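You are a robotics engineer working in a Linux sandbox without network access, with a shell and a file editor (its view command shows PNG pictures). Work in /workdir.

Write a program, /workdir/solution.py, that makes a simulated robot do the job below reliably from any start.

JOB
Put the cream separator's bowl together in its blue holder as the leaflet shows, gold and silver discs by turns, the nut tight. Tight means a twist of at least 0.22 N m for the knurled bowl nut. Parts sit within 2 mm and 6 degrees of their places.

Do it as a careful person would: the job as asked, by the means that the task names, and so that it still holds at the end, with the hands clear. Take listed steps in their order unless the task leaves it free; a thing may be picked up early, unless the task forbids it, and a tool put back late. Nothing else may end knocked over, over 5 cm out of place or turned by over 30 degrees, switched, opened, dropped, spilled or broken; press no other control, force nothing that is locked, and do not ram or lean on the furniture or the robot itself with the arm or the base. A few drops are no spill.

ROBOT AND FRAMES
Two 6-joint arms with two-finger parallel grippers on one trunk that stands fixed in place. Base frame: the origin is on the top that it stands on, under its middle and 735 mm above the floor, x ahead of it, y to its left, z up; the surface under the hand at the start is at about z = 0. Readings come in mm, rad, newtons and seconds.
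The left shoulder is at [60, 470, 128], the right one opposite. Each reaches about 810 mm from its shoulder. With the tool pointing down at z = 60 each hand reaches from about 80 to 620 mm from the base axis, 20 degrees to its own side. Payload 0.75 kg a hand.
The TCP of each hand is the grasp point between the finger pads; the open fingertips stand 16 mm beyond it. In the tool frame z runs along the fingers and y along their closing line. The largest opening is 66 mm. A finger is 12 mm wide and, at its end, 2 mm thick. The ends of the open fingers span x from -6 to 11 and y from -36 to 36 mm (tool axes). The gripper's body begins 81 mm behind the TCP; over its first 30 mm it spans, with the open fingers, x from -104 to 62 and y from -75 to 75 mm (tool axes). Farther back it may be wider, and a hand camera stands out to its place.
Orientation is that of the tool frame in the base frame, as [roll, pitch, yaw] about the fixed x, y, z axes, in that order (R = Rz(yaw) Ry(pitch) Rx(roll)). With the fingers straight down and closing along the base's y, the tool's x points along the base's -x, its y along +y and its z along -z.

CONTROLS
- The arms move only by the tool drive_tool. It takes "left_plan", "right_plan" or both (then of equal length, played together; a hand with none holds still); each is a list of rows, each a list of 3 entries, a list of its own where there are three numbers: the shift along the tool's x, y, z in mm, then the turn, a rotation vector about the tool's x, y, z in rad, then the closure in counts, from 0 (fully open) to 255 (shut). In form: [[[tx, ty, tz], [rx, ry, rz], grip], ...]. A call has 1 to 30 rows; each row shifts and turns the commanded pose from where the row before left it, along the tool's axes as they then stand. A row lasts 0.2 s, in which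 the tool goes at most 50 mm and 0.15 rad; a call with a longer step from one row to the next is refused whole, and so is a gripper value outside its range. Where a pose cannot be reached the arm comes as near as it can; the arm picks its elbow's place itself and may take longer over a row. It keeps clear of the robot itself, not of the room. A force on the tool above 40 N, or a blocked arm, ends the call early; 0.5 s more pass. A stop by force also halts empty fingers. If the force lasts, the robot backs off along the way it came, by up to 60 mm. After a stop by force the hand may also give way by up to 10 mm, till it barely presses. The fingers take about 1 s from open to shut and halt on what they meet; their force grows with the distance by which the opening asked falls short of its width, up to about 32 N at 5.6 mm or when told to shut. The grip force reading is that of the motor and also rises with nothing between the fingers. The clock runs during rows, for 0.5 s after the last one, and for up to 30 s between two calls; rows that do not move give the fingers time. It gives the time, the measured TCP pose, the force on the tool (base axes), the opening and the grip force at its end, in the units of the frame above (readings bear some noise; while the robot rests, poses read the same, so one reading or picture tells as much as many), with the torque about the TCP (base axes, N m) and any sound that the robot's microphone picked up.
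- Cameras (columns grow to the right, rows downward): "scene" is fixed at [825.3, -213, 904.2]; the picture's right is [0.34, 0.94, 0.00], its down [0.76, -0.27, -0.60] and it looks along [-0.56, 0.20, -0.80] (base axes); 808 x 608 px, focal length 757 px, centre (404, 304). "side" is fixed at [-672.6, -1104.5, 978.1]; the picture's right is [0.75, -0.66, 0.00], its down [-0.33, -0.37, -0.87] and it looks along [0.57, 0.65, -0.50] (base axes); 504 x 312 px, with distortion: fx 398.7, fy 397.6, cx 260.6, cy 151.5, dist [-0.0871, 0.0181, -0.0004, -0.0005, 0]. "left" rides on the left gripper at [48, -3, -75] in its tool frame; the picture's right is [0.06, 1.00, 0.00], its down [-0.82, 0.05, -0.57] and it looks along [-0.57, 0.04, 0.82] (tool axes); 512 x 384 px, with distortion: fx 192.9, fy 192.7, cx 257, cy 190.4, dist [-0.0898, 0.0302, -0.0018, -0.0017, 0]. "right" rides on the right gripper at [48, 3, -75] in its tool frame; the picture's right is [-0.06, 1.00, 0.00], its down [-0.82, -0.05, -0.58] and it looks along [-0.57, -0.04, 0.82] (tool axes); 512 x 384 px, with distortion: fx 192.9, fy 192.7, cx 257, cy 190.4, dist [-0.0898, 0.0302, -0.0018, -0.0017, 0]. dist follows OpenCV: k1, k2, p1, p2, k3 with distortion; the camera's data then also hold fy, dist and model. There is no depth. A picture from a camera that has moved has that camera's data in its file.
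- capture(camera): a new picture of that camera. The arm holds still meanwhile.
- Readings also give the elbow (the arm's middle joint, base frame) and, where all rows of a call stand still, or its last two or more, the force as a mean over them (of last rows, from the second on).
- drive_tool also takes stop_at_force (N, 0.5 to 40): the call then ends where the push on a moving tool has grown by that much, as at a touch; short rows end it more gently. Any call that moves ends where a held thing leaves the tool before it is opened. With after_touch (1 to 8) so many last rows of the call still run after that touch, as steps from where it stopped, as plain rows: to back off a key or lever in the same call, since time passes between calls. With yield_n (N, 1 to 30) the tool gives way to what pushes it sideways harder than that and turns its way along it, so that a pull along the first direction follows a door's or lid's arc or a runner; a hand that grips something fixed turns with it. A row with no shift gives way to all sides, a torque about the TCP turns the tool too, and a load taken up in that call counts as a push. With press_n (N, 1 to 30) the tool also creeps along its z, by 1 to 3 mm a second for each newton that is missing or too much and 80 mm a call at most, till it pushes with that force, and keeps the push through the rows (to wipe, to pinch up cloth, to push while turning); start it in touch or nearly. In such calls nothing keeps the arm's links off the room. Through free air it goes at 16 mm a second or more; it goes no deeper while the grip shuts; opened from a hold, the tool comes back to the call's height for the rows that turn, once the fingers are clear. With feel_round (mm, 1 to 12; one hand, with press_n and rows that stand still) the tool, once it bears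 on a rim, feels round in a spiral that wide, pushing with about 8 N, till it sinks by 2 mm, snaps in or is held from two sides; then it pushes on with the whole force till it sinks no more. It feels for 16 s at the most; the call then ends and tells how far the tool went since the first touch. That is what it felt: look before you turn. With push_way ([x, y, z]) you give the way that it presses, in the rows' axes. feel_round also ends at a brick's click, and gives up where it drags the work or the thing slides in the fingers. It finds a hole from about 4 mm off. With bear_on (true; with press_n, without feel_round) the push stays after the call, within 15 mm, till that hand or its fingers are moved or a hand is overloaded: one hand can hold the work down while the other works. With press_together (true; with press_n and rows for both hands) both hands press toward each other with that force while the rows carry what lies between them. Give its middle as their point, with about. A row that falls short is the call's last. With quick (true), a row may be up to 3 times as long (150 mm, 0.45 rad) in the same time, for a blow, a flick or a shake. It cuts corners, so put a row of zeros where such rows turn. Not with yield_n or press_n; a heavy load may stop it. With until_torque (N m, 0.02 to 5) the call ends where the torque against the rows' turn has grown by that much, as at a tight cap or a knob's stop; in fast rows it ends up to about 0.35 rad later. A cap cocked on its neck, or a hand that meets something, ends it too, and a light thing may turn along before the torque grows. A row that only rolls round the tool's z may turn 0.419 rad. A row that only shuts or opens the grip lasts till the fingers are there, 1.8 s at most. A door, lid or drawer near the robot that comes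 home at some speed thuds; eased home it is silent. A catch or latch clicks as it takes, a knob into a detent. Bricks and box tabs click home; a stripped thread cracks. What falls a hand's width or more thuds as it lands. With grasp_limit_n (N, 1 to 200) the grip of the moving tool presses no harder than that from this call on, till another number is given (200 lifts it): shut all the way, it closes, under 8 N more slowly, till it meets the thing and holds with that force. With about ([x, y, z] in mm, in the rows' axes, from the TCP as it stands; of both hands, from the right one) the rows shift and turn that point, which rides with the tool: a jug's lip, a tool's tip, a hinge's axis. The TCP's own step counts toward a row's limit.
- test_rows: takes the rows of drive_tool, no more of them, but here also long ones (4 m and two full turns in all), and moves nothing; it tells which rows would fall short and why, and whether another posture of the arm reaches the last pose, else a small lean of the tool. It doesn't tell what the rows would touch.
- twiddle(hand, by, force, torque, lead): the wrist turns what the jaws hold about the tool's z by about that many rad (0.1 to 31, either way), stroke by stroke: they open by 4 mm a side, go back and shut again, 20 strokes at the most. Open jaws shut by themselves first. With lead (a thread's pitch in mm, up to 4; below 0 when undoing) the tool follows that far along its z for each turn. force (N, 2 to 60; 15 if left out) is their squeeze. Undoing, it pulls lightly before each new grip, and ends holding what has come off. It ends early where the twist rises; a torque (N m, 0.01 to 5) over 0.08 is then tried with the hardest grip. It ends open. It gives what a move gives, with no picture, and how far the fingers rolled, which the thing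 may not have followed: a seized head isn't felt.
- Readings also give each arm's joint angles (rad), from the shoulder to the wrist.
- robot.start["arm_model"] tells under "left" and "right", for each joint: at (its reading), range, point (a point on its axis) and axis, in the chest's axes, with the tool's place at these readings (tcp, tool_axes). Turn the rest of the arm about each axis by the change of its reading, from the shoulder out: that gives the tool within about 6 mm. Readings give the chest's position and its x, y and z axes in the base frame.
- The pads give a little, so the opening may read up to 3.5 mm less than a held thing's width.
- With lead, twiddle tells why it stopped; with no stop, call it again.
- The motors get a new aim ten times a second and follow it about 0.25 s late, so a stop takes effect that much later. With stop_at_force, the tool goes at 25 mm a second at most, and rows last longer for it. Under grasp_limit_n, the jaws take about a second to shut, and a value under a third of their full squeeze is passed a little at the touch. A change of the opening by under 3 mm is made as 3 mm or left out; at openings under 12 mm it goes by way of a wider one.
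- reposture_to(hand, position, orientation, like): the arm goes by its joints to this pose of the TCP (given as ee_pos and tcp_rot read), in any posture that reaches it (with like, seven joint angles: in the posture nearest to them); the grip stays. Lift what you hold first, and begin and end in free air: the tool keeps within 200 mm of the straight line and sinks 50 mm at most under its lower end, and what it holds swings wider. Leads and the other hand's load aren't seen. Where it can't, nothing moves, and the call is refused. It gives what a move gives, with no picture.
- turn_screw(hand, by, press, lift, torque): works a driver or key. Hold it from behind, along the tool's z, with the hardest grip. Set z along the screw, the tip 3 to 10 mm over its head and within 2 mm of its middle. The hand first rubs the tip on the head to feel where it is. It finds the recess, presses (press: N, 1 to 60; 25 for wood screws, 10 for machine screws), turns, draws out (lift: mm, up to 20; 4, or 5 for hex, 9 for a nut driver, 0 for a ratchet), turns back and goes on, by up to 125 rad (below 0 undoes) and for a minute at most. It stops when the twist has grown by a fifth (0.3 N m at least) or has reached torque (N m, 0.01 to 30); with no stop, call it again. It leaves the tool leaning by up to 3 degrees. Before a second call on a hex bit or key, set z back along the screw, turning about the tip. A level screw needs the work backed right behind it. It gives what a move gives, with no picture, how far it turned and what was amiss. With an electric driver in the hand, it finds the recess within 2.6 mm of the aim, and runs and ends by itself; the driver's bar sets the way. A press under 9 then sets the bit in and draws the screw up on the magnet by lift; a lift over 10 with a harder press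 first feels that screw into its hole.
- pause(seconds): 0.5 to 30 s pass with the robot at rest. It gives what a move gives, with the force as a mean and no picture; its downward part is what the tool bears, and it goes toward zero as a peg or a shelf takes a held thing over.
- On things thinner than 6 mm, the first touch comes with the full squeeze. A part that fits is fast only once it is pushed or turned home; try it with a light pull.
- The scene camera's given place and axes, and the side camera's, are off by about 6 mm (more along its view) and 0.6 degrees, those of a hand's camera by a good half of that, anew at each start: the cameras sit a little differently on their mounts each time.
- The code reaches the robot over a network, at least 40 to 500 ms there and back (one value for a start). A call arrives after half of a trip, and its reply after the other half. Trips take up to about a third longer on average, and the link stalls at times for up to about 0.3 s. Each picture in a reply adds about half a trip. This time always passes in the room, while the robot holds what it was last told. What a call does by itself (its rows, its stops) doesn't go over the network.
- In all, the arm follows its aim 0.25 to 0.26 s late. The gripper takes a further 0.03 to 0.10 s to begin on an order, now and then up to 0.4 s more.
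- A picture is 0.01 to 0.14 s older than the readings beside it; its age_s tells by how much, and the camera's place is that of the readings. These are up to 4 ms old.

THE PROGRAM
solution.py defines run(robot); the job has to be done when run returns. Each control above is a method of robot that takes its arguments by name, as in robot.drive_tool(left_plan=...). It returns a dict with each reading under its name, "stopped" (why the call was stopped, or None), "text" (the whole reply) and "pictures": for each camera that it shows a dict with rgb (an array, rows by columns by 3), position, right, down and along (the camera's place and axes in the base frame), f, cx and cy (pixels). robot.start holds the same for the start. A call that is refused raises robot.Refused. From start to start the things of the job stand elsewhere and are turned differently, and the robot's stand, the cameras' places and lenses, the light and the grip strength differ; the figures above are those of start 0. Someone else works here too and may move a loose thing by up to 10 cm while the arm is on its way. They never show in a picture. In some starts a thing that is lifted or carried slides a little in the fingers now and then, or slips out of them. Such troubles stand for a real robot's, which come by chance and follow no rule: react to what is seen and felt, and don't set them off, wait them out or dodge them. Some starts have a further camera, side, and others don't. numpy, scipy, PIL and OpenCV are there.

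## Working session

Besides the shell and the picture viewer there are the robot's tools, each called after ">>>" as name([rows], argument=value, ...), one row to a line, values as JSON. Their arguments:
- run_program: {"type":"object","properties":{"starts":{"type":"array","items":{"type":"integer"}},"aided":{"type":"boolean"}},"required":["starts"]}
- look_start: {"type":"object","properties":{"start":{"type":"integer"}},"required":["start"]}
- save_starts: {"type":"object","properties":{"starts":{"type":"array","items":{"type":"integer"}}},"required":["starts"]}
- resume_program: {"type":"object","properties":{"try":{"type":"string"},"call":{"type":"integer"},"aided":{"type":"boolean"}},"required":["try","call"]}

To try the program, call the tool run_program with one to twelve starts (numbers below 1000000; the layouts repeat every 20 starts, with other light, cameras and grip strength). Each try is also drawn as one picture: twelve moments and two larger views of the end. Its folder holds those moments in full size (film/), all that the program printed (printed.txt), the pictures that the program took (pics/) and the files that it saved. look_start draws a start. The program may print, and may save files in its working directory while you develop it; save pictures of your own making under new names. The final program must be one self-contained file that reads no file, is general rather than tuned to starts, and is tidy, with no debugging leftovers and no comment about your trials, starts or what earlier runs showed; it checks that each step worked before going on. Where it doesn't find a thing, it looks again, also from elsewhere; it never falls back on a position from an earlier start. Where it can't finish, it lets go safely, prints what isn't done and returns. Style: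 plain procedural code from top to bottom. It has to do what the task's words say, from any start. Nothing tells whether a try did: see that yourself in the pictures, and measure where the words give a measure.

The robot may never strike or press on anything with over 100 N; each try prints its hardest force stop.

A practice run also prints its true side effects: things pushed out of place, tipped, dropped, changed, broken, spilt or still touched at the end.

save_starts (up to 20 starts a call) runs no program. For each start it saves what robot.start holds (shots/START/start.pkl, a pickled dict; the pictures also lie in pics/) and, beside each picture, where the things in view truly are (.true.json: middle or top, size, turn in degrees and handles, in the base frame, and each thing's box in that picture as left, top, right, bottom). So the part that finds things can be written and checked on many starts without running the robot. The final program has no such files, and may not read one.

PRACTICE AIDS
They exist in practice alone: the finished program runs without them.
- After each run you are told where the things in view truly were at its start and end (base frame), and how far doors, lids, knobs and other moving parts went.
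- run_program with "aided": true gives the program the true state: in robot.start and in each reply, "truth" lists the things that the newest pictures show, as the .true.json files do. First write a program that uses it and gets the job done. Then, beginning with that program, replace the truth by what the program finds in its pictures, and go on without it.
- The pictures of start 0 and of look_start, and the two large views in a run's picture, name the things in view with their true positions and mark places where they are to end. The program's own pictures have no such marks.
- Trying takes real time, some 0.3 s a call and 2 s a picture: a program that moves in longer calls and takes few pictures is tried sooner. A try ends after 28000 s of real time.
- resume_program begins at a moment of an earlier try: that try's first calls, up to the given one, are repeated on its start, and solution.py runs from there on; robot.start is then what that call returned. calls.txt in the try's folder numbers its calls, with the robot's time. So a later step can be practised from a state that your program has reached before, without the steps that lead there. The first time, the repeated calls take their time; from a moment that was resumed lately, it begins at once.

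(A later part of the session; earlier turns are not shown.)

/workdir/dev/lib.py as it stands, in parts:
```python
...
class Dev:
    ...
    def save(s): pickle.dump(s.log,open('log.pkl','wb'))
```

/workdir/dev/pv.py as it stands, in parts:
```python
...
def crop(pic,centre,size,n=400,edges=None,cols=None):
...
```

>>> run_program(starts=[210,211,212,213,214,215,216,217,218,219])

```text
start 210: the program ran to its end; ended at 1269 s after 767 calls; force stops 0; side effects: none; picture: runs/059_start210/film.png
truly, at the start (base frame, mm): bowl spindle middle [458.0, -178.0, 64.0], turned -8.0 degrees; sealing ring middle [415.0, -260.0, 22.0], turned -90.0 degrees; milk distributor middle [476.0, -442.0, 35.0], turned -32.0 degrees; pipped disc middle [340.0, 270.0, 32.0], turned -90.0 degrees; plain disc middle [250.0, 185.0, 32.0], turned -90.0 degrees; pipped disc middle [250.0, 355.0, 32.0], turned -90.0 degrees; plain disc middle [340.0, 185.0, 32.0], turned -90.0 degrees; pipped disc middle [430.0, 270.0, 32.0], turned -90.0 degrees; plain disc middle [340.0, 355.0, 32.0], turned -90.0 degrees; pipped disc middle [430.0, 185.0, 32.0], turned -90.0 degrees; plain disc middle [250.0, 270.0, 32.0], turned -90.0 degrees; necked top disc middle [430.0, 355.0, 39.0], turned -90.0 degrees; bowl hood middle [210.0, -165.0, 46.0], turned -139.0 degrees; knurled bowl nut middle [260.0, -312.0, 18.0], turned -72.0 degrees; separator bowl holder middle [335.0, 15.0, 24.0], turned -90.0 degrees; separator parts board middle [345.0, 15.0, 20.0], turned -90.0 degrees
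truly, at the end (base frame, mm): bowl spindle middle [335.0, 15.0, 83.0], turned -2.0 degrees; sealing ring middle [335.0, 15.0, 49.0], turned -124.0 degrees; milk distributor middle [336.0, 15.0, 83.0], turned 27.0 degrees; pipped disc middle [336.0, 16.0, 73.0], turned -119.0 degrees; plain disc middle [336.0, 15.0, 77.0], turned -94.0 degrees; pipped disc middle [336.0, 15.0, 91.0], turned -117.0 degrees; plain disc middle [336.0, 15.0, 68.0], turned -107.0 degrees; pipped disc middle [336.0, 16.0, 82.0], turned -139.0 degrees; plain disc middle [336.0, 15.0, 95.0], turned -129.0 degrees; pipped disc middle [336.0, 15.0, 64.0], turned -117.0 degrees; plain disc middle [336.0, 15.0, 86.0], turned -106.0 degrees; necked top disc middle [336.0, 15.0, 107.0], turned -129.0 degrees; bowl hood middle [335.0, 16.0, 89.0], turned -151.0 degrees; knurled bowl nut middle [335.0, 15.0, 135.0], turned -107.0 degrees; separator parts board middle [345.0, 15.0, 20.0], turned -90.0 degrees; separator bowl holder middle [335.0, 15.0, 24.0], turned -90.0 degrees
The bowl is together, and its nut has taken 0.35 N m.

start 211: the program ran to its end; ended at 1345 s after 803 calls; force stops 0; side effects: none; picture: runs/059_start211/film.png
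truly, at the start (base frame, mm): bowl spindle middle [452.0, -179.0, 64.0], turned -20.0 degrees; sealing ring middle [415.0, -360.0, 22.0], turned -90.0 degrees; milk distributor middle [508.0, -463.0, 36.0], turned 55.0 degrees; pipped disc middle [340.0, 170.0, 32.0], turned -90.0 degrees; plain disc middle [250.0, 85.0, 32.0], turned -90.0 degrees; pipped disc middle [250.0, 255.0, 32.0], turned -90.0 degrees; plain disc middle [340.0, 85.0, 32.0], turned -90.0 degrees; pipped disc middle [430.0, 170.0, 32.0], turned -90.0 degrees; plain disc middle [340.0, 255.0, 32.0], turned -90.0 degrees; pipped disc middle [430.0, 85.0, 32.0], turned -90.0 degrees; plain disc middle [250.0, 170.0, 32.0], turned -90.0 degrees; necked top disc middle [430.0, 255.0, 39.0], turned -90.0 degrees; bowl hood middle [245.0, -215.0, 46.0], turned 95.0 degrees; knurled bowl nut middle [288.0, -511.0, 18.0], turned -77.0 degrees; separator bowl holder middle [335.0, -85.0, 24.0], turned -90.0 degrees; separator parts board middle [345.0, -85.0, 20.0], turned -90.0 degrees
truly, at the end (base frame, mm): bowl spindle middle [335.0, -85.0, 83.0], turned -2.0 degrees; sealing ring middle [334.0, -85.0, 49.0], turned -130.0 degrees; milk distributor middle [334.0, -85.0, 83.0], turned 98.0 degrees; pipped disc middle [335.0, -85.0, 73.0], turned -82.0 degrees; plain disc middle [335.0, -85.0, 77.0], turned -107.0 degrees; pipped disc middle [334.0, -86.0, 91.0], turned -143.0 degrees; plain disc middle [335.0, -86.0, 68.0], turned -110.0 degrees; pipped disc middle [335.0, -85.0, 82.0], turned -77.0 degrees; plain disc middle [335.0, -85.0, 95.0], turned -157.0 degrees; pipped disc middle [335.0, -85.0, 64.0], turned -116.0 degrees; plain disc middle [334.0, -85.0, 86.0], turned -54.0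 degrees; necked top disc middle [335.0, -85.0, 107.0], turned -153.0 degrees; bowl hood middle [334.0, -85.0, 89.0], turned 88.0 degrees; knurled bowl nut middle [335.0, -85.0, 135.0], turned -133.0 degrees; separator bowl holder middle [335.0, -85.0, 24.0], turned -90.0 degrees; separator parts board middle [345.0, -85.0, 20.0], turned -90.0 degrees
The bowl is together, and its nut has taken 0.35 N m.

start 212: the program ran to its end; ended at 1309 s after 813 calls; force stops 0; side effects: none; picture: runs/059_start212/film.png
truly, at the start (base frame, mm): bowl spindle middle [365.0, -139.0, 64.0], turned -29.0 degrees; sealing ring middle [415.0, -260.0, 22.0], turned -90.0 degrees; milk distributor middle [436.0, -439.0, 36.0], turned -72.0 degrees; pipped disc middle [340.0, 270.0, 32.0], turned -90.0 degrees; plain disc middle [250.0, 185.0, 32.0], turned -90.0 degrees; pipped disc middle [250.0, 355.0, 32.0], turned -90.0 degrees; plain disc middle [340.0, 185.0, 32.0], turned -90.0 degrees; pipped disc middle [430.0, 270.0, 32.0], turned -90.0 degrees; plain disc middle [340.0, 355.0, 32.0], turned -90.0 degrees; pipped disc middle [430.0, 185.0, 32.0], turned -90.0 degrees; plain disc middle [250.0, 270.0, 32.0], turned -90.0 degrees; necked top disc middle [430.0, 355.0, 39.0], turned -90.0 degrees; bowl hood middle [226.0, -157.0, 46.0], turned -43.0 degrees; knurled bowl nut middle [293.0, -333.0, 18.0], turned 87.0 degrees; separator bowl holder middle [335.0, 15.0, 24.0], turned -90.0 degrees; separator parts board middle [345.0, 15.0, 20.0], turned -90.0 degrees
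truly, at the end (base frame, mm): bowl spindle middle [335.0, 15.0, 83.0], turned -2.0 degrees; sealing ring middle [334.0, 14.0, 49.0], turned -123.0 degrees; milk distributor middle [334.0, 15.0, 83.0], turned -15.0 degrees; pipped disc middle [335.0, 15.0, 73.0], turned -116.0 degrees; plain disc middle [334.0, 15.0, 77.0], turned -95.0 degrees; pipped disc middle [334.0, 14.0, 91.0], turned -116.0 degrees; plain disc middle [334.0, 14.0, 68.0], turned -105.0 degrees; pipped disc middle [334.0, 15.0, 82.0], turned -115.0 degrees; plain disc middle [335.0, 14.0, 95.0], turned -128.0 degrees; pipped disc middle [334.0, 14.0, 64.0], turned -116.0 degrees; plain disc middle [334.0, 15.0, 86.0], turned -105.0 degrees; necked top disc middle [335.0, 15.0, 107.0], turned -129.0 degrees; bowl hood middle [334.0, 15.0, 89.0], turned -53.0 degrees; knurled bowl nut middle [335.0, 15.0, 135.0], turned 93.0 degrees; separator parts board middle [345.0, 15.0, 20.0], turned -90.0 degrees; separator bowl holder middle [335.0, 15.0, 24.0], turned -90.0 degrees
The bowl is together, and its nut has taken 0.43 N m.

start 213: the program ran to its end; ended at 1416 s after 845 calls; force stops 0; side effects: none; picture: runs/059_start213/film.png
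truly, at the start (base frame, mm): bowl spindle middle [458.0, -145.0, 64.0], turned 28.0 degrees; sealing ring middle [415.0, -360.0, 22.0], turned -90.0 degrees; milk distributor middle [472.0, -543.0, 35.0], turned 39.0 degrees; pipped disc middle [340.0, 170.0, 32.0], turned -90.0 degrees; plain disc middle [250.0, 85.0, 32.0], turned -90.0 degrees; pipped disc middle [250.0, 255.0, 32.0], turned -90.0 degrees; plain disc middle [340.0, 85.0, 32.0], turned -90.0 degrees; pipped disc middle [430.0, 170.0, 32.0], turned -90.0 degrees; plain disc middle [340.0, 255.0, 32.0], turned -90.0 degrees; pipped disc middle [430.0, 85.0, 32.0], turned -90.0 degrees; plain disc middle [250.0, 170.0, 32.0], turned -90.0 degrees; necked top disc middle [430.0, 255.0, 39.0], turned -90.0 degrees; bowl hood middle [180.0, -226.0, 44.0], turned 148.0 degrees; knurled bowl nut middle [271.0, -351.0, 18.0], turned -153.0 degrees; separator bowl holder middle [335.0, -85.0, 24.0], turned -90.0 degrees; separator parts board middle [345.0, -85.0, 20.0], turned -90.0 degrees
truly, at the end (base frame, mm): bowl spindle middle [335.0, -85.0, 83.0], turned -2.0 degrees; sealing ring middle [334.0, -85.0, 49.0], turned -130.0 degrees; milk distributor middle [335.0, -85.0, 83.0], turned 100.0 degrees; pipped disc middle [336.0, -84.0, 73.0], turned -79.0 degrees; plain disc middle [336.0, -85.0, 77.0], turned -102.0 degrees; pipped disc middle [335.0, -84.0, 91.0], turned -79.0 degrees; plain disc middle [335.0, -84.0, 68.0], turned -109.0 degrees; pipped disc middle [335.0, -85.0, 82.0], turned -155.0 degrees; plain disc middle [336.0, -85.0, 95.0], turned -156.0 degrees; pipped disc middle [336.0, -85.0, 64.0], turned -110.0 degrees; plain disc middle [335.0, -85.0, 86.0], turned -63.0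 degrees; necked top disc middle [336.0, -85.0, 107.0], turned -100.0 degrees; bowl hood middle [335.0, -86.0, 89.0], turned 133.0 degrees; knurled bowl nut middle [335.0, -85.0, 135.0], turned 90.0 degrees; separator bowl holder middle [335.0, -85.0, 24.0], turned -90.0 degrees; separator parts board middle [345.0, -85.0, 20.0], turned -90.0 degrees
Trying again: the ring is not on its seat.
The bowl is together, and its nut has taken 0.32 N m.

start 214: the program ran to its end; ended at 1301 s after 863 calls; force stops 0; side effects: none; picture: runs/059_start214/film.png
truly, at the start (base frame, mm): bowl spindle middle [371.0, -130.0, 64.0], turned 143.0 degrees; sealing ring middle [415.0, -260.0, 22.0], turned -90.0 degrees; milk distributor middle [491.0, -264.0, 39.0], turned -76.0 degrees; pipped disc middle [340.0, 270.0, 32.0], turned -90.0 degrees; plain disc middle [250.0, 185.0, 32.0], turned -90.0 degrees; pipped disc middle [250.0, 355.0, 32.0], turned -90.0 degrees; plain disc middle [340.0, 185.0, 32.0], turned -90.0 degrees; pipped disc middle [430.0, 270.0, 32.0], turned -90.0 degrees; plain disc middle [340.0, 355.0, 32.0], turned -90.0 degrees; pipped disc middle [430.0, 185.0, 32.0], turned -90.0 degrees; plain disc middle [250.0, 270.0, 32.0], turned -90.0 degrees; necked top disc middle [430.0, 355.0, 39.0], turned -90.0 degrees; bowl hood middle [264.0, -188.0, 46.0], turned -170.0 degrees; knurled bowl nut middle [296.0, -407.0, 18.0], turned 131.0 degrees; separator bowl holder middle [335.0, 15.0, 24.0], turned -90.0 degrees; separator parts board middle [345.0, 15.0, 20.0], turned -90.0 degrees
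truly, at the end (base frame, mm): bowl spindle middle [335.0, 15.0, 83.0], turned 177.0 degrees; sealing ring middle [335.0, 14.0, 49.0], turned -115.0 degrees; milk distributor middle [335.0, 15.0, 83.0], turned -27.0 degrees; pipped disc middle [334.0, 15.0, 73.0], turned -106.0 degrees; plain disc middle [334.0, 15.0, 77.0], turned -95.0 degrees; pipped disc middle [334.0, 15.0, 91.0], turned -116.0 degrees; pipped disc middle [334.0, 15.0, 82.0], turned -115.0 degrees; plain disc middle [335.0, 15.0, 95.0], turned -132.0 degrees; pipped disc middle [334.0, 15.0, 64.0], turned -118.0 degrees; plain disc middle [334.0, 15.0, 86.0], turned -106.0 degrees; necked top disc middle [335.0, 15.0, 107.0], turned -132.0 degrees; bowl hood middle [334.0, 15.0, 89.0], turned -176.0 degrees; knurled bowl nut middle [335.0, 15.0, 135.0], turned 107.0 degrees; separator parts board middle [345.0, 15.0, 20.0], turned -90.0 degrees; separator bowl holder middle [335.0, 15.0, 24.0], turned -90.0 degrees
Trying again: the ring is not on its seat.
The bowl is together, and its nut has taken 0.38 N m.

start 215: the program ran to its end; ended at 1289 s after 811 calls; force stops 0; side effects: none; picture: runs/059_start215/film.png
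truly, at the start (base frame, mm): bowl spindle middle [427.0, -215.0, 64.0], turned 131.0 degrees; sealing ring middle [415.0, -360.0, 22.0], turned -90.0 degrees; milk distributor middle [345.0, -463.0, 39.0], turned 73.0 degrees; pipped disc middle [340.0, 170.0, 32.0], turned -90.0 degrees; plain disc middle [250.0, 85.0, 32.0], turned -90.0 degrees; pipped disc middle [250.0, 255.0, 32.0], turned -90.0 degrees; plain disc middle [340.0, 85.0, 32.0], turned -90.0 degrees; pipped disc middle [430.0, 170.0, 32.0], turned -90.0 degrees; plain disc middle [340.0, 255.0, 32.0], turned -90.0 degrees; pipped disc middle [430.0, 85.0, 32.0], turned -90.0 degrees; plain disc middle [250.0, 170.0, 32.0], turned -90.0 degrees; necked top disc middle [430.0, 255.0, 39.0], turned -90.0 degrees; bowl hood middle [245.0, -233.0, 46.0], turned -72.0 degrees; knurled bowl nut middle [287.0, -366.0, 18.0], turned 46.0 degrees; separator bowl holder middle [335.0, -85.0, 24.0], turned -90.0 degrees; separator parts board middle [345.0, -85.0, 20.0], turned -90.0 degrees
truly, at the end (base frame, mm): bowl spindle middle [335.0, -85.0, 83.0], turned 177.0 degrees; sealing ring middle [334.0, -85.0, 49.0], turned -128.0 degrees; milk distributor middle [335.0, -85.0, 83.0], turned 127.0 degrees; pipped disc middle [335.0, -84.0, 73.0], turned -78.0 degrees; plain disc middle [335.0, -84.0, 77.0], turned -108.0 degrees; pipped disc middle [335.0, -84.0, 91.0], turned -89.0 degrees; plain disc middle [335.0, -85.0, 68.0], turned -121.0 degrees; pipped disc middle [335.0, -84.0, 82.0], turned -99.0 degrees; plain disc middle [335.0, -85.0, 95.0], turned -145.0 degrees; pipped disc middle [334.0, -85.0, 64.0], turned -108.0 degrees; plain disc middle [335.0, -84.0, 86.0], turned -115.0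 degrees; necked top disc middle [335.0, -85.0, 107.0], turned -101.0 degrees; bowl hood middle [335.0, -84.0, 89.0], turned -77.0 degrees; knurled bowl nut middle [335.0, -85.0, 135.0], turned -60.0 degrees; separator bowl holder middle [335.0, -85.0, 24.0], turned -90.0 degrees; separator parts board middle [345.0, -85.0, 20.0], turned -90.0 degrees
The bowl is together, and its nut has taken 0.30 N m.

start 216: the program ran to its end; ended at 1434 s after 846 calls; force stops 0; side effects: none; picture: runs/059_start216/film.png
truly, at the start (base frame, mm): bowl spindle middle [358.0, -110.0, 64.0], turned -16.0 degrees; sealing ring middle [415.0, -260.0, 22.0], turned -90.0 degrees; milk distributor middle [473.0, -390.0, 39.0], turned 90.0 degrees; pipped disc middle [340.0, 270.0, 32.0], turned -90.0 degrees; plain disc middle [250.0, 185.0, 32.0], turned -90.0 degrees; pipped disc middle [250.0, 355.0, 32.0], turned -90.0 degrees; plain disc middle [340.0, 185.0, 32.0], turned -90.0 degrees; pipped disc middle [430.0, 270.0, 32.0], turned -90.0 degrees; plain disc middle [340.0, 355.0, 32.0], turned -90.0 degrees; pipped disc middle [430.0, 185.0, 32.0], turned -90.0 degrees; plain disc middle [250.0, 270.0, 32.0], turned -90.0 degrees; necked top disc middle [430.0, 355.0, 39.0], turned -90.0 degrees; bowl hood middle [219.0, -189.0, 46.0], turned -158.0 degrees; knurled bowl nut middle [280.0, -350.0, 18.0], turned -110.0 degrees; separator bowl holder middle [335.0, 15.0, 24.0], turned -90.0 degrees; separator parts board middle [345.0, 15.0, 20.0], turned -90.0 degrees
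truly, at the end (base frame, mm): bowl spindle middle [335.0, 15.0, 83.0], turned -3.0 degrees; sealing ring middle [335.0, 15.0, 49.0], turned -117.0 degrees; milk distributor middle [336.0, 15.0, 83.0], turned 138.0 degrees; pipped disc middle [336.0, 15.0, 73.0], turned -115.0 degrees; plain disc middle [336.0, 15.0, 77.0], turned -96.0 degrees; pipped disc middle [336.0, 15.0, 91.0], turned -111.0 degrees; plain disc middle [336.0, 15.0, 68.0], turned -102.0 degrees; pipped disc middle [335.0, 14.0, 82.0], turned -131.0 degrees; plain disc middle [336.0, 15.0, 95.0], turned -128.0 degrees; pipped disc middle [336.0, 15.0, 64.0], turned -111.0 degrees; plain disc middle [336.0, 15.0, 86.0], turned -102.0 degrees; necked top disc middle [336.0, 15.0, 107.0], turned -130.0 degrees; bowl hood middle [334.0, 15.0, 89.0], turned -144.0 degrees; knurled bowl nut middle [335.0, 15.0, 135.0], turned -69.0 degrees; separator parts board middle [345.0, 15.0, 20.0], turned -90.0 degrees; separator bowl holder middle [335.0, 15.0, 24.0], turned -90.0 degrees
Trying again: the ring is not on its seat.
Trying again: the nut is not where it was.
The bowl is together, and its nut has taken 0.35 N m.

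start 217: the program ran to its end; ended at 1164 s after 712 calls; force stops 0; side effects: none; picture: runs/059_start217/film.png
truly, at the start (base frame, mm): bowl spindle middle [376.0, -216.0, 64.0], turned 87.0 degrees; sealing ring middle [415.0, -310.0, 22.0], turned -90.0 degrees; milk distributor middle [325.0, -440.0, 39.0], turned 75.0 degrees; pipped disc middle [340.0, 220.0, 32.0], turned -90.0 degrees; plain disc middle [250.0, 135.0, 32.0], turned -90.0 degrees; pipped disc middle [250.0, 305.0, 32.0], turned -90.0 degrees; plain disc middle [340.0, 135.0, 32.0], turned -90.0 degrees; pipped disc middle [430.0, 220.0, 32.0], turned -90.0 degrees; plain disc middle [340.0, 305.0, 32.0], turned -90.0 degrees; pipped disc middle [430.0, 135.0, 32.0], turned -90.0 degrees; plain disc middle [250.0, 220.0, 32.0], turned -90.0 degrees; necked top disc middle [430.0, 305.0, 39.0], turned -90.0 degrees; bowl hood middle [252.0, -174.0, 46.0], turned 162.0 degrees; knurled bowl nut middle [272.0, -310.0, 18.0], turned 163.0 degrees; separator bowl holder middle [335.0, -35.0, 24.0], turned -90.0 degrees; separator parts board middle [345.0, -35.0, 20.0], turned -90.0 degrees
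truly, at the end (base frame, mm): bowl spindle middle [335.0, -35.0, 83.0], turned 87.0 degrees; sealing ring middle [335.0, -36.0, 49.0], turned -127.0 degrees; milk distributor middle [334.0, -35.0, 83.0], turned 120.0 degrees; pipped disc middle [334.0, -35.0, 73.0], turned -109.0 degrees; plain disc middle [334.0, -35.0, 77.0], turned -97.0 degrees; pipped disc middle [334.0, -35.0, 91.0], turned -109.0 degrees; plain disc middle [334.0, -34.0, 68.0], turned -110.0 degrees; pipped disc middle [334.0, -35.0, 82.0], turned -109.0 degrees; plain disc middle [334.0, -35.0, 95.0], turned -121.0 degrees; pipped disc middle [334.0, -34.0, 64.0], turned -110.0 degrees; plain disc middle [334.0, -35.0, 86.0], turned -97.0 degrees; necked top disc middle [335.0, -35.0, 107.0], turned -132.0 degrees; bowl hood middle [334.0, -35.0, 89.0], turned 159.0 degrees; knurled bowl nut middle [335.0, -35.0, 135.0], turned 41.0 degrees; separator bowl holder middle [335.0, -35.0, 24.0], turned -90.0 degrees; separator parts board middle [345.0, -35.0, 20.0], turned -90.0 degrees
The bowl is together, and its nut has taken 0.30 N m.

start 218: the program ran to its end; ended at 1483 s after 794 calls; force stops 0; side effects: none; picture: runs/059_start218/film.png
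truly, at the start (base frame, mm): bowl spindle middle [474.0, -259.0, 64.0], turned 98.0 degrees; sealing ring middle [415.0, -360.0, 22.0], turned -90.0 degrees; milk distributor middle [342.0, -487.0, 39.0], turned 135.0 degrees; pipped disc middle [340.0, 170.0, 32.0], turned -90.0 degrees; plain disc middle [250.0, 85.0, 32.0], turned -90.0 degrees; pipped disc middle [250.0, 255.0, 32.0], turned -90.0 degrees; plain disc middle [340.0, 85.0, 32.0], turned -90.0 degrees; pipped disc middle [430.0, 170.0, 32.0], turned -90.0 degrees; plain disc middle [340.0, 255.0, 32.0], turned -90.0 degrees; pipped disc middle [430.0, 85.0, 32.0], turned -90.0 degrees; plain disc middle [250.0, 170.0, 32.0], turned -90.0 degrees; necked top disc middle [430.0, 255.0, 39.0], turned -90.0 degrees; bowl hood middle [237.0, -262.0, 46.0], turned 17.0 degrees; knurled bowl nut middle [301.0, -360.0, 18.0], turned 18.0 degrees; separator bowl holder middle [335.0, -85.0, 24.0], turned -90.0 degrees; separator parts board middle [345.0, -85.0, 20.0], turned -90.0 degrees
truly, at the end (base frame, mm): bowl spindle middle [335.0, -85.0, 83.0], turned 87.0 degrees; sealing ring middle [335.0, -85.0, 49.0], turned -130.0 degrees; milk distributor middle [335.0, -85.0, 83.0], turned -168.0 degrees; pipped disc middle [336.0, -85.0, 73.0], turned -77.0 degrees; plain disc middle [336.0, -85.0, 77.0], turned -107.0 degrees; pipped disc middle [336.0, -85.0, 91.0], turned -78.0 degrees; plain disc middle [336.0, -85.0, 68.0], turned -107.0 degrees; pipped disc middle [336.0, -85.0, 82.0], turned -158.0 degrees; plain disc middle [336.0, -85.0, 95.0], turned -157.0 degrees; pipped disc middle [335.0, -85.0, 64.0], turned -108.0 degrees; plain disc middle [336.0, -85.0, 86.0], turned -66.0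 degrees; necked top disc middle [335.0, -85.0, 107.0], turned -102.0 degrees; bowl hood middle [335.0, -86.0, 89.0], turned 20.0 degrees; knurled bowl nut middle [335.0, -85.0, 135.0], turned -89.0 degrees; separator bowl holder middle [335.0, -85.0, 24.0], turned -90.0 degrees; separator parts board middle [345.0, -85.0, 20.0], turned -90.0 degrees
The bowl is together, and its nut has taken 0.39 N m.

start 219: the program ran to its end; ended at 1201 s after 796 calls; force stops 0; side effects: none; picture: runs/059_start219/film.png
truly, at the start (base frame, mm): bowl spindle middle [369.0, -68.0, 64.0], turned 51.0 degrees; sealing ring middle [415.0, -210.0, 22.0], turned -90.0 degrees; milk distributor middle [519.0, -224.0, 30.0], turned 12.0 degrees; pipped disc middle [340.0, 320.0, 32.0], turned -90.0 degrees; plain disc middle [250.0, 235.0, 32.0], turned -90.0 degrees; pipped disc middle [250.0, 405.0, 32.0], turned -90.0 degrees; plain disc middle [340.0, 235.0, 32.0], turned -90.0 degrees; pipped disc middle [430.0, 320.0, 32.0], turned -90.0 degrees; plain disc middle [340.0, 405.0, 32.0], turned -90.0 degrees; pipped disc middle [430.0, 235.0, 32.0], turned -90.0 degrees; plain disc middle [250.0, 320.0, 32.0], turned -90.0 degrees; necked top disc middle [430.0, 405.0, 39.0], turned -90.0 degrees; bowl hood middle [297.0, -339.0, 46.0], turned 58.0 degrees; knurled bowl nut middle [260.0, -137.0, 18.0], turned -108.0 degrees; separator bowl holder middle [335.0, 65.0, 24.0], turned -90.0 degrees; separator parts board middle [345.0, 65.0, 20.0], turned -90.0 degrees
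truly, at the end (base frame, mm): bowl spindle middle [335.0, 65.0, 83.0], turned 88.0 degrees; sealing ring middle [335.0, 65.0, 49.0], turned -120.0 degrees; milk distributor middle [335.0, 65.0, 83.0], turned 63.0 degrees; pipped disc middle [336.0, 64.0, 73.0], turned -125.0 degrees; plain disc middle [335.0, 64.0, 77.0], turned -100.0 degrees; pipped disc middle [335.0, 65.0, 91.0], turned -127.0 degrees; plain disc middle [336.0, 64.0, 68.0], turned -112.0 degrees; pipped disc middle [335.0, 64.0, 82.0], turned -124.0 degrees; plain disc middle [335.0, 65.0, 95.0], turned -132.0 degrees; pipped disc middle [336.0, 64.0, 64.0], turned -135.0 degrees; plain disc middle [335.0, 65.0, 86.0], turned -114.0 degrees; necked top disc middle [335.0, 65.0, 107.0], turned -141.0 degrees; bowl hood middle [335.0, 64.0, 89.0], turned 97.0 degrees; knurled bowl nut middle [335.0, 65.0, 135.0], turned -164.0 degrees; separator bowl holder middle [335.0, 65.0, 24.0], turned -90.0 degrees; separator parts board middle [345.0, 65.0, 20.0], turned -90.0 degrees
Trying again: the hood is not in the hand.
The bowl is together, and its nut has taken 0.35 N m.
```

```bash
cd /workdir && cmp solution.py dev/solution_057.py && cmp solution.py runs/059_start219/solution.py && echo "solution.py is the tested file"; python3 - <<'E'
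from PIL import Image, ImageDraw
import glob
out=Image.new("RGB",(480*4,300*3))
for i,n in enumerate(range(210,220)):
    im=Image.open(sorted(glob.glob(f"runs/059_start{n}/film/*.png"))[-1]).convert("RGB").resize((480,300),Image.LANCZOS)
    ImageDraw.Draw(im).text((4,4),str(n),fill=(255,0,0));out.paste(im,((i%4)*480,(i//4)*300))
out.save("dev/ends2.png")
for n in (214,219):
    names=sorted((f.split('/')[-1][:-4] for f in glob.glob(f"runs/059_start{n}/pics/*.png")),key=lambda s:int(s.split('_')[0]))
    print(n,' '.join(x.replace('_left','l').replace('_right','r') for x in names))
E
grep -v -E "s (drive_tool|capture)$" runs/059_start219/calls.txt
```

```text
solution.py is the tested file
214 000_scene 000l 000r 000_side 002l 004r 008l 011l 013l 016l 018l 021l 023l 025l 028l 032r 034r 037r 039r 042r 044r 046r 049r 051r 054r 056r 074r 076r 079l 082r 085l 090r 092r 095r 109r 112r 114r 124r 127r 140r 143r 152r 154r 156r 170r 203r 209l 211l 230l 232l 252l 254l 256l 265l 267l 269l 273l 302l 304l 307l 317l 319l 322l 329l 349l 351l 353l 364l 366l 368l 375l 398l 401l 403l 413l 415l 417l 425l 445l 448l 450l 462l 477l 479l 481l 490l 509l 511l 513l 524l 526l 528l 537l 557l 559l 561l 571l 573l 575l 583l 599l 601l 603l 613l 615l 617l 625l 639l 642l 644l 655l 657l 659l 668l 689l 691l 693l 702l 704l 706l 714l 728l 731r 733r 741r 743r 745r 753r 768r 770r 772r 784r 799r 801r 818l 820l 830l 833l 835l 837l 852l 855l 864l 869l 871l 879l 881l 892l 899l 905l 921l
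219 000_scene 000l 000r 000_side 002l 005r 009l 011l 014l 016l 019l 021l 023l 026l 028l 032r 034r 037r 039r 042r 044r 046r 049r 051r 055l 058l 075l 078l 080r 084l 086r 091l 093l 097l 109l 113r 115r 126r 128r 130r 145r 172r 174r 176r 186r 189r 191r 194r 221r 225l 227l 238l 240l 242l 252l 273l 275l 277l 288l 290l 292l 301l 320l 322l 324l 335l 337l 339l 346l 364l 366l 368l 379l 381l 383l 390l 411l 413l 415l 425l 427l 429l 437l 453l 455l 457l 468l 470l 472l 480l 496l 498l 500l 510l 512l 514l 523l 541l 543l 546l 556l 558l 560l 568l 584l 586l 588l 596l 598l 600l 608l 622l 625r 627r 636r 641r 643r 645r 647r 649r 651r 661r 663r 665r 673r 690r 692r 694r 705r 707r 720l 722l 731l 733l 735l 738l 753l 756l 771l 773l 786l 792l 797l 799l 805l 819l 821l 836l 852l
587 847.0 s pause
776 1173.0 s pause
```

View /workdir/dev/ends2.png

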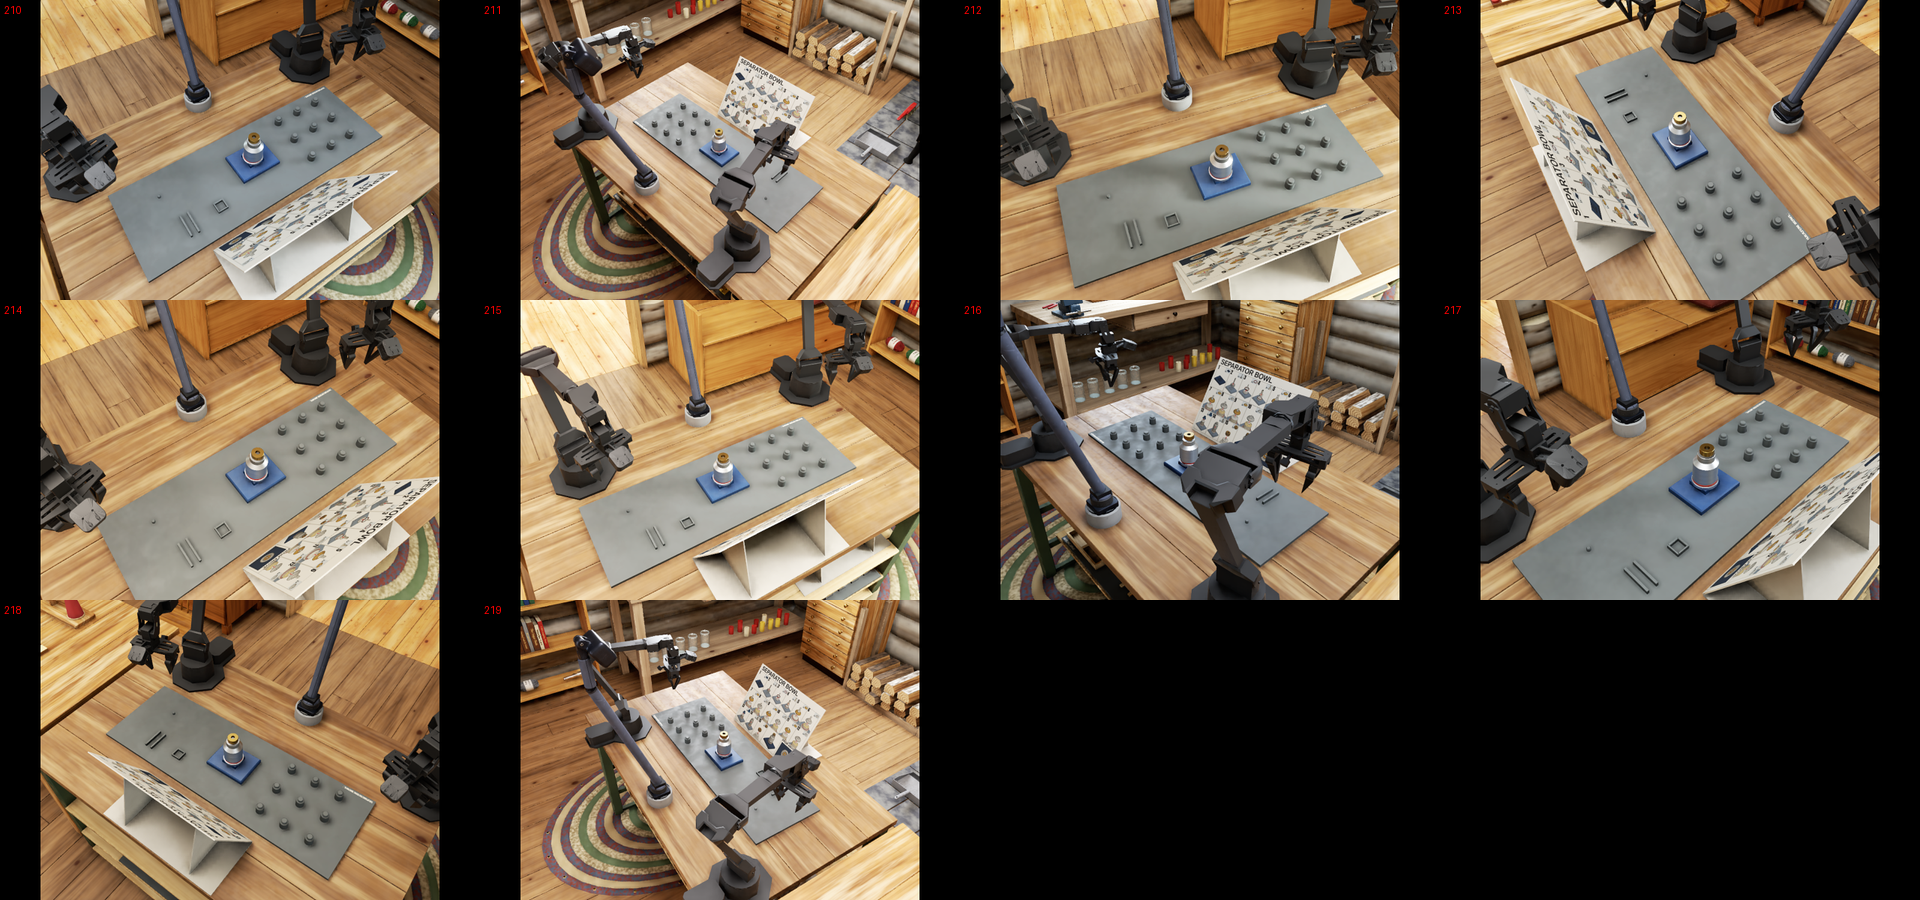

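```bash
cd /workdir && python3 - <<'E'
from PIL import Image, ImageDraw
rows=[(214,"398_left 445_left 668_left 714_left"),(219,"627_right 636_right 641_right 643_right"),(219,"645_right 649_right 661_right 690_right")]
out=Image.new("RGB",(480*4,360*3))
for r,(n,names) in enumerate(rows):
    for c,name in enumerate(names.split()):
        im=Image.open(f"runs/059_start{n}/pics/{name}.png").convert("RGB")
        if n==214: im=im.crop((128,0,384,192))
        im=im.resize((480,360),Image.LANCZOS)
        ImageDraw.Draw(im).text((4,4),f"{n} {name}",fill=(255,0,0));out.paste(im,(c*480,r*360))
out.save("dev/m214.png")
E
grep -n -i -E "note\(|truth|pickle|open\(|trial|debug|start ?[0-9]|import " solution.py; grep -n "print(" solution.py
```

```text
7:import cv2
8:import numpy as np
9:from scipy.spatial.transform import Rotation
1020:def in_the_open(places, things):
1036:    places = places[in_the_open(places, things) & (norm(places - pic["pose"][:3, 3], axis=1) < 440)]
1117:        places = places[in_the_open(places, things)]
1805:            print(f"Trying again: {trouble}.")
1822:        print(f"Trying again: {trouble}.")
1867:            print(f"Trying again: {trouble}.")
1899:            print(f"The {arm['name']} hand is not clear: {trouble}.")
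1912:        print(f"The bowl is together, and its nut has taken {tighten(cell, part, seat):.2f} N m.")
1914:        print(f"Stopped: {trouble}. Not done: {', '.join(to_do)}.")
```

View /workdir/dev/m214.png

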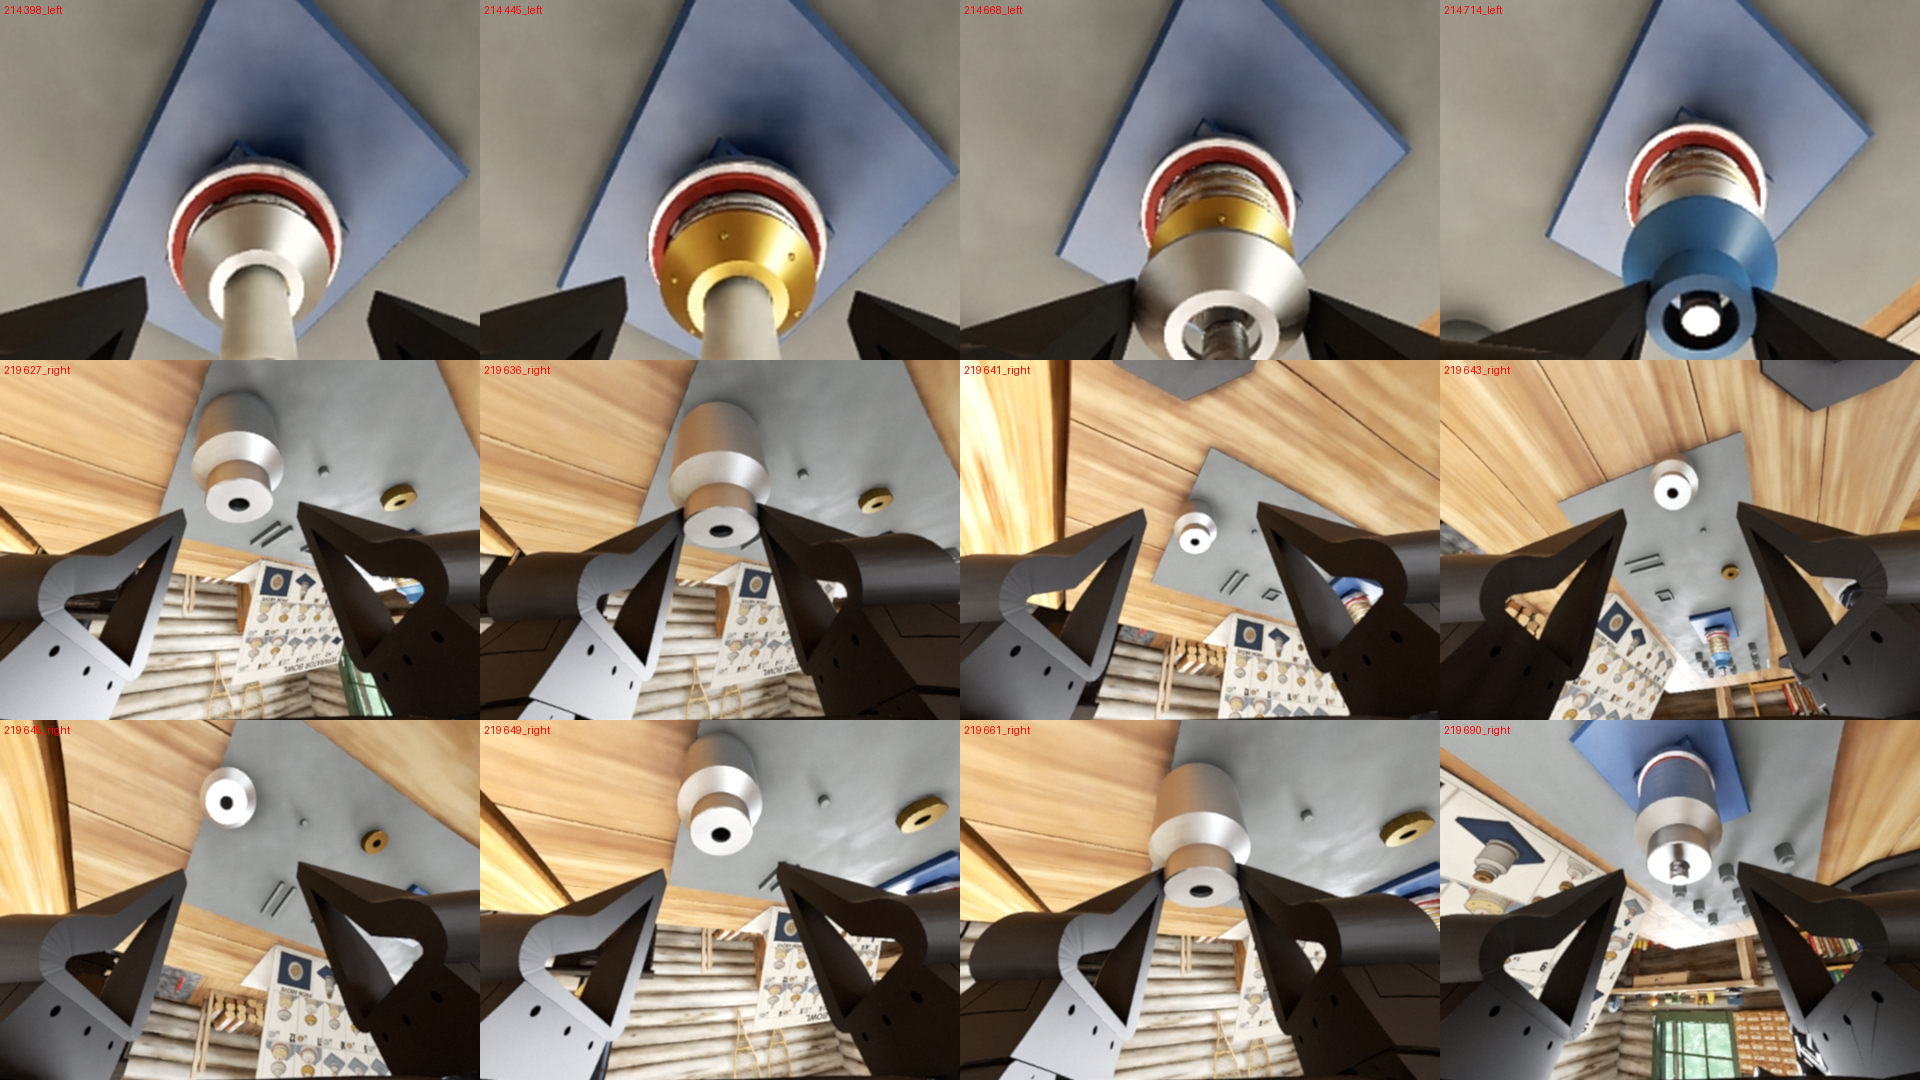

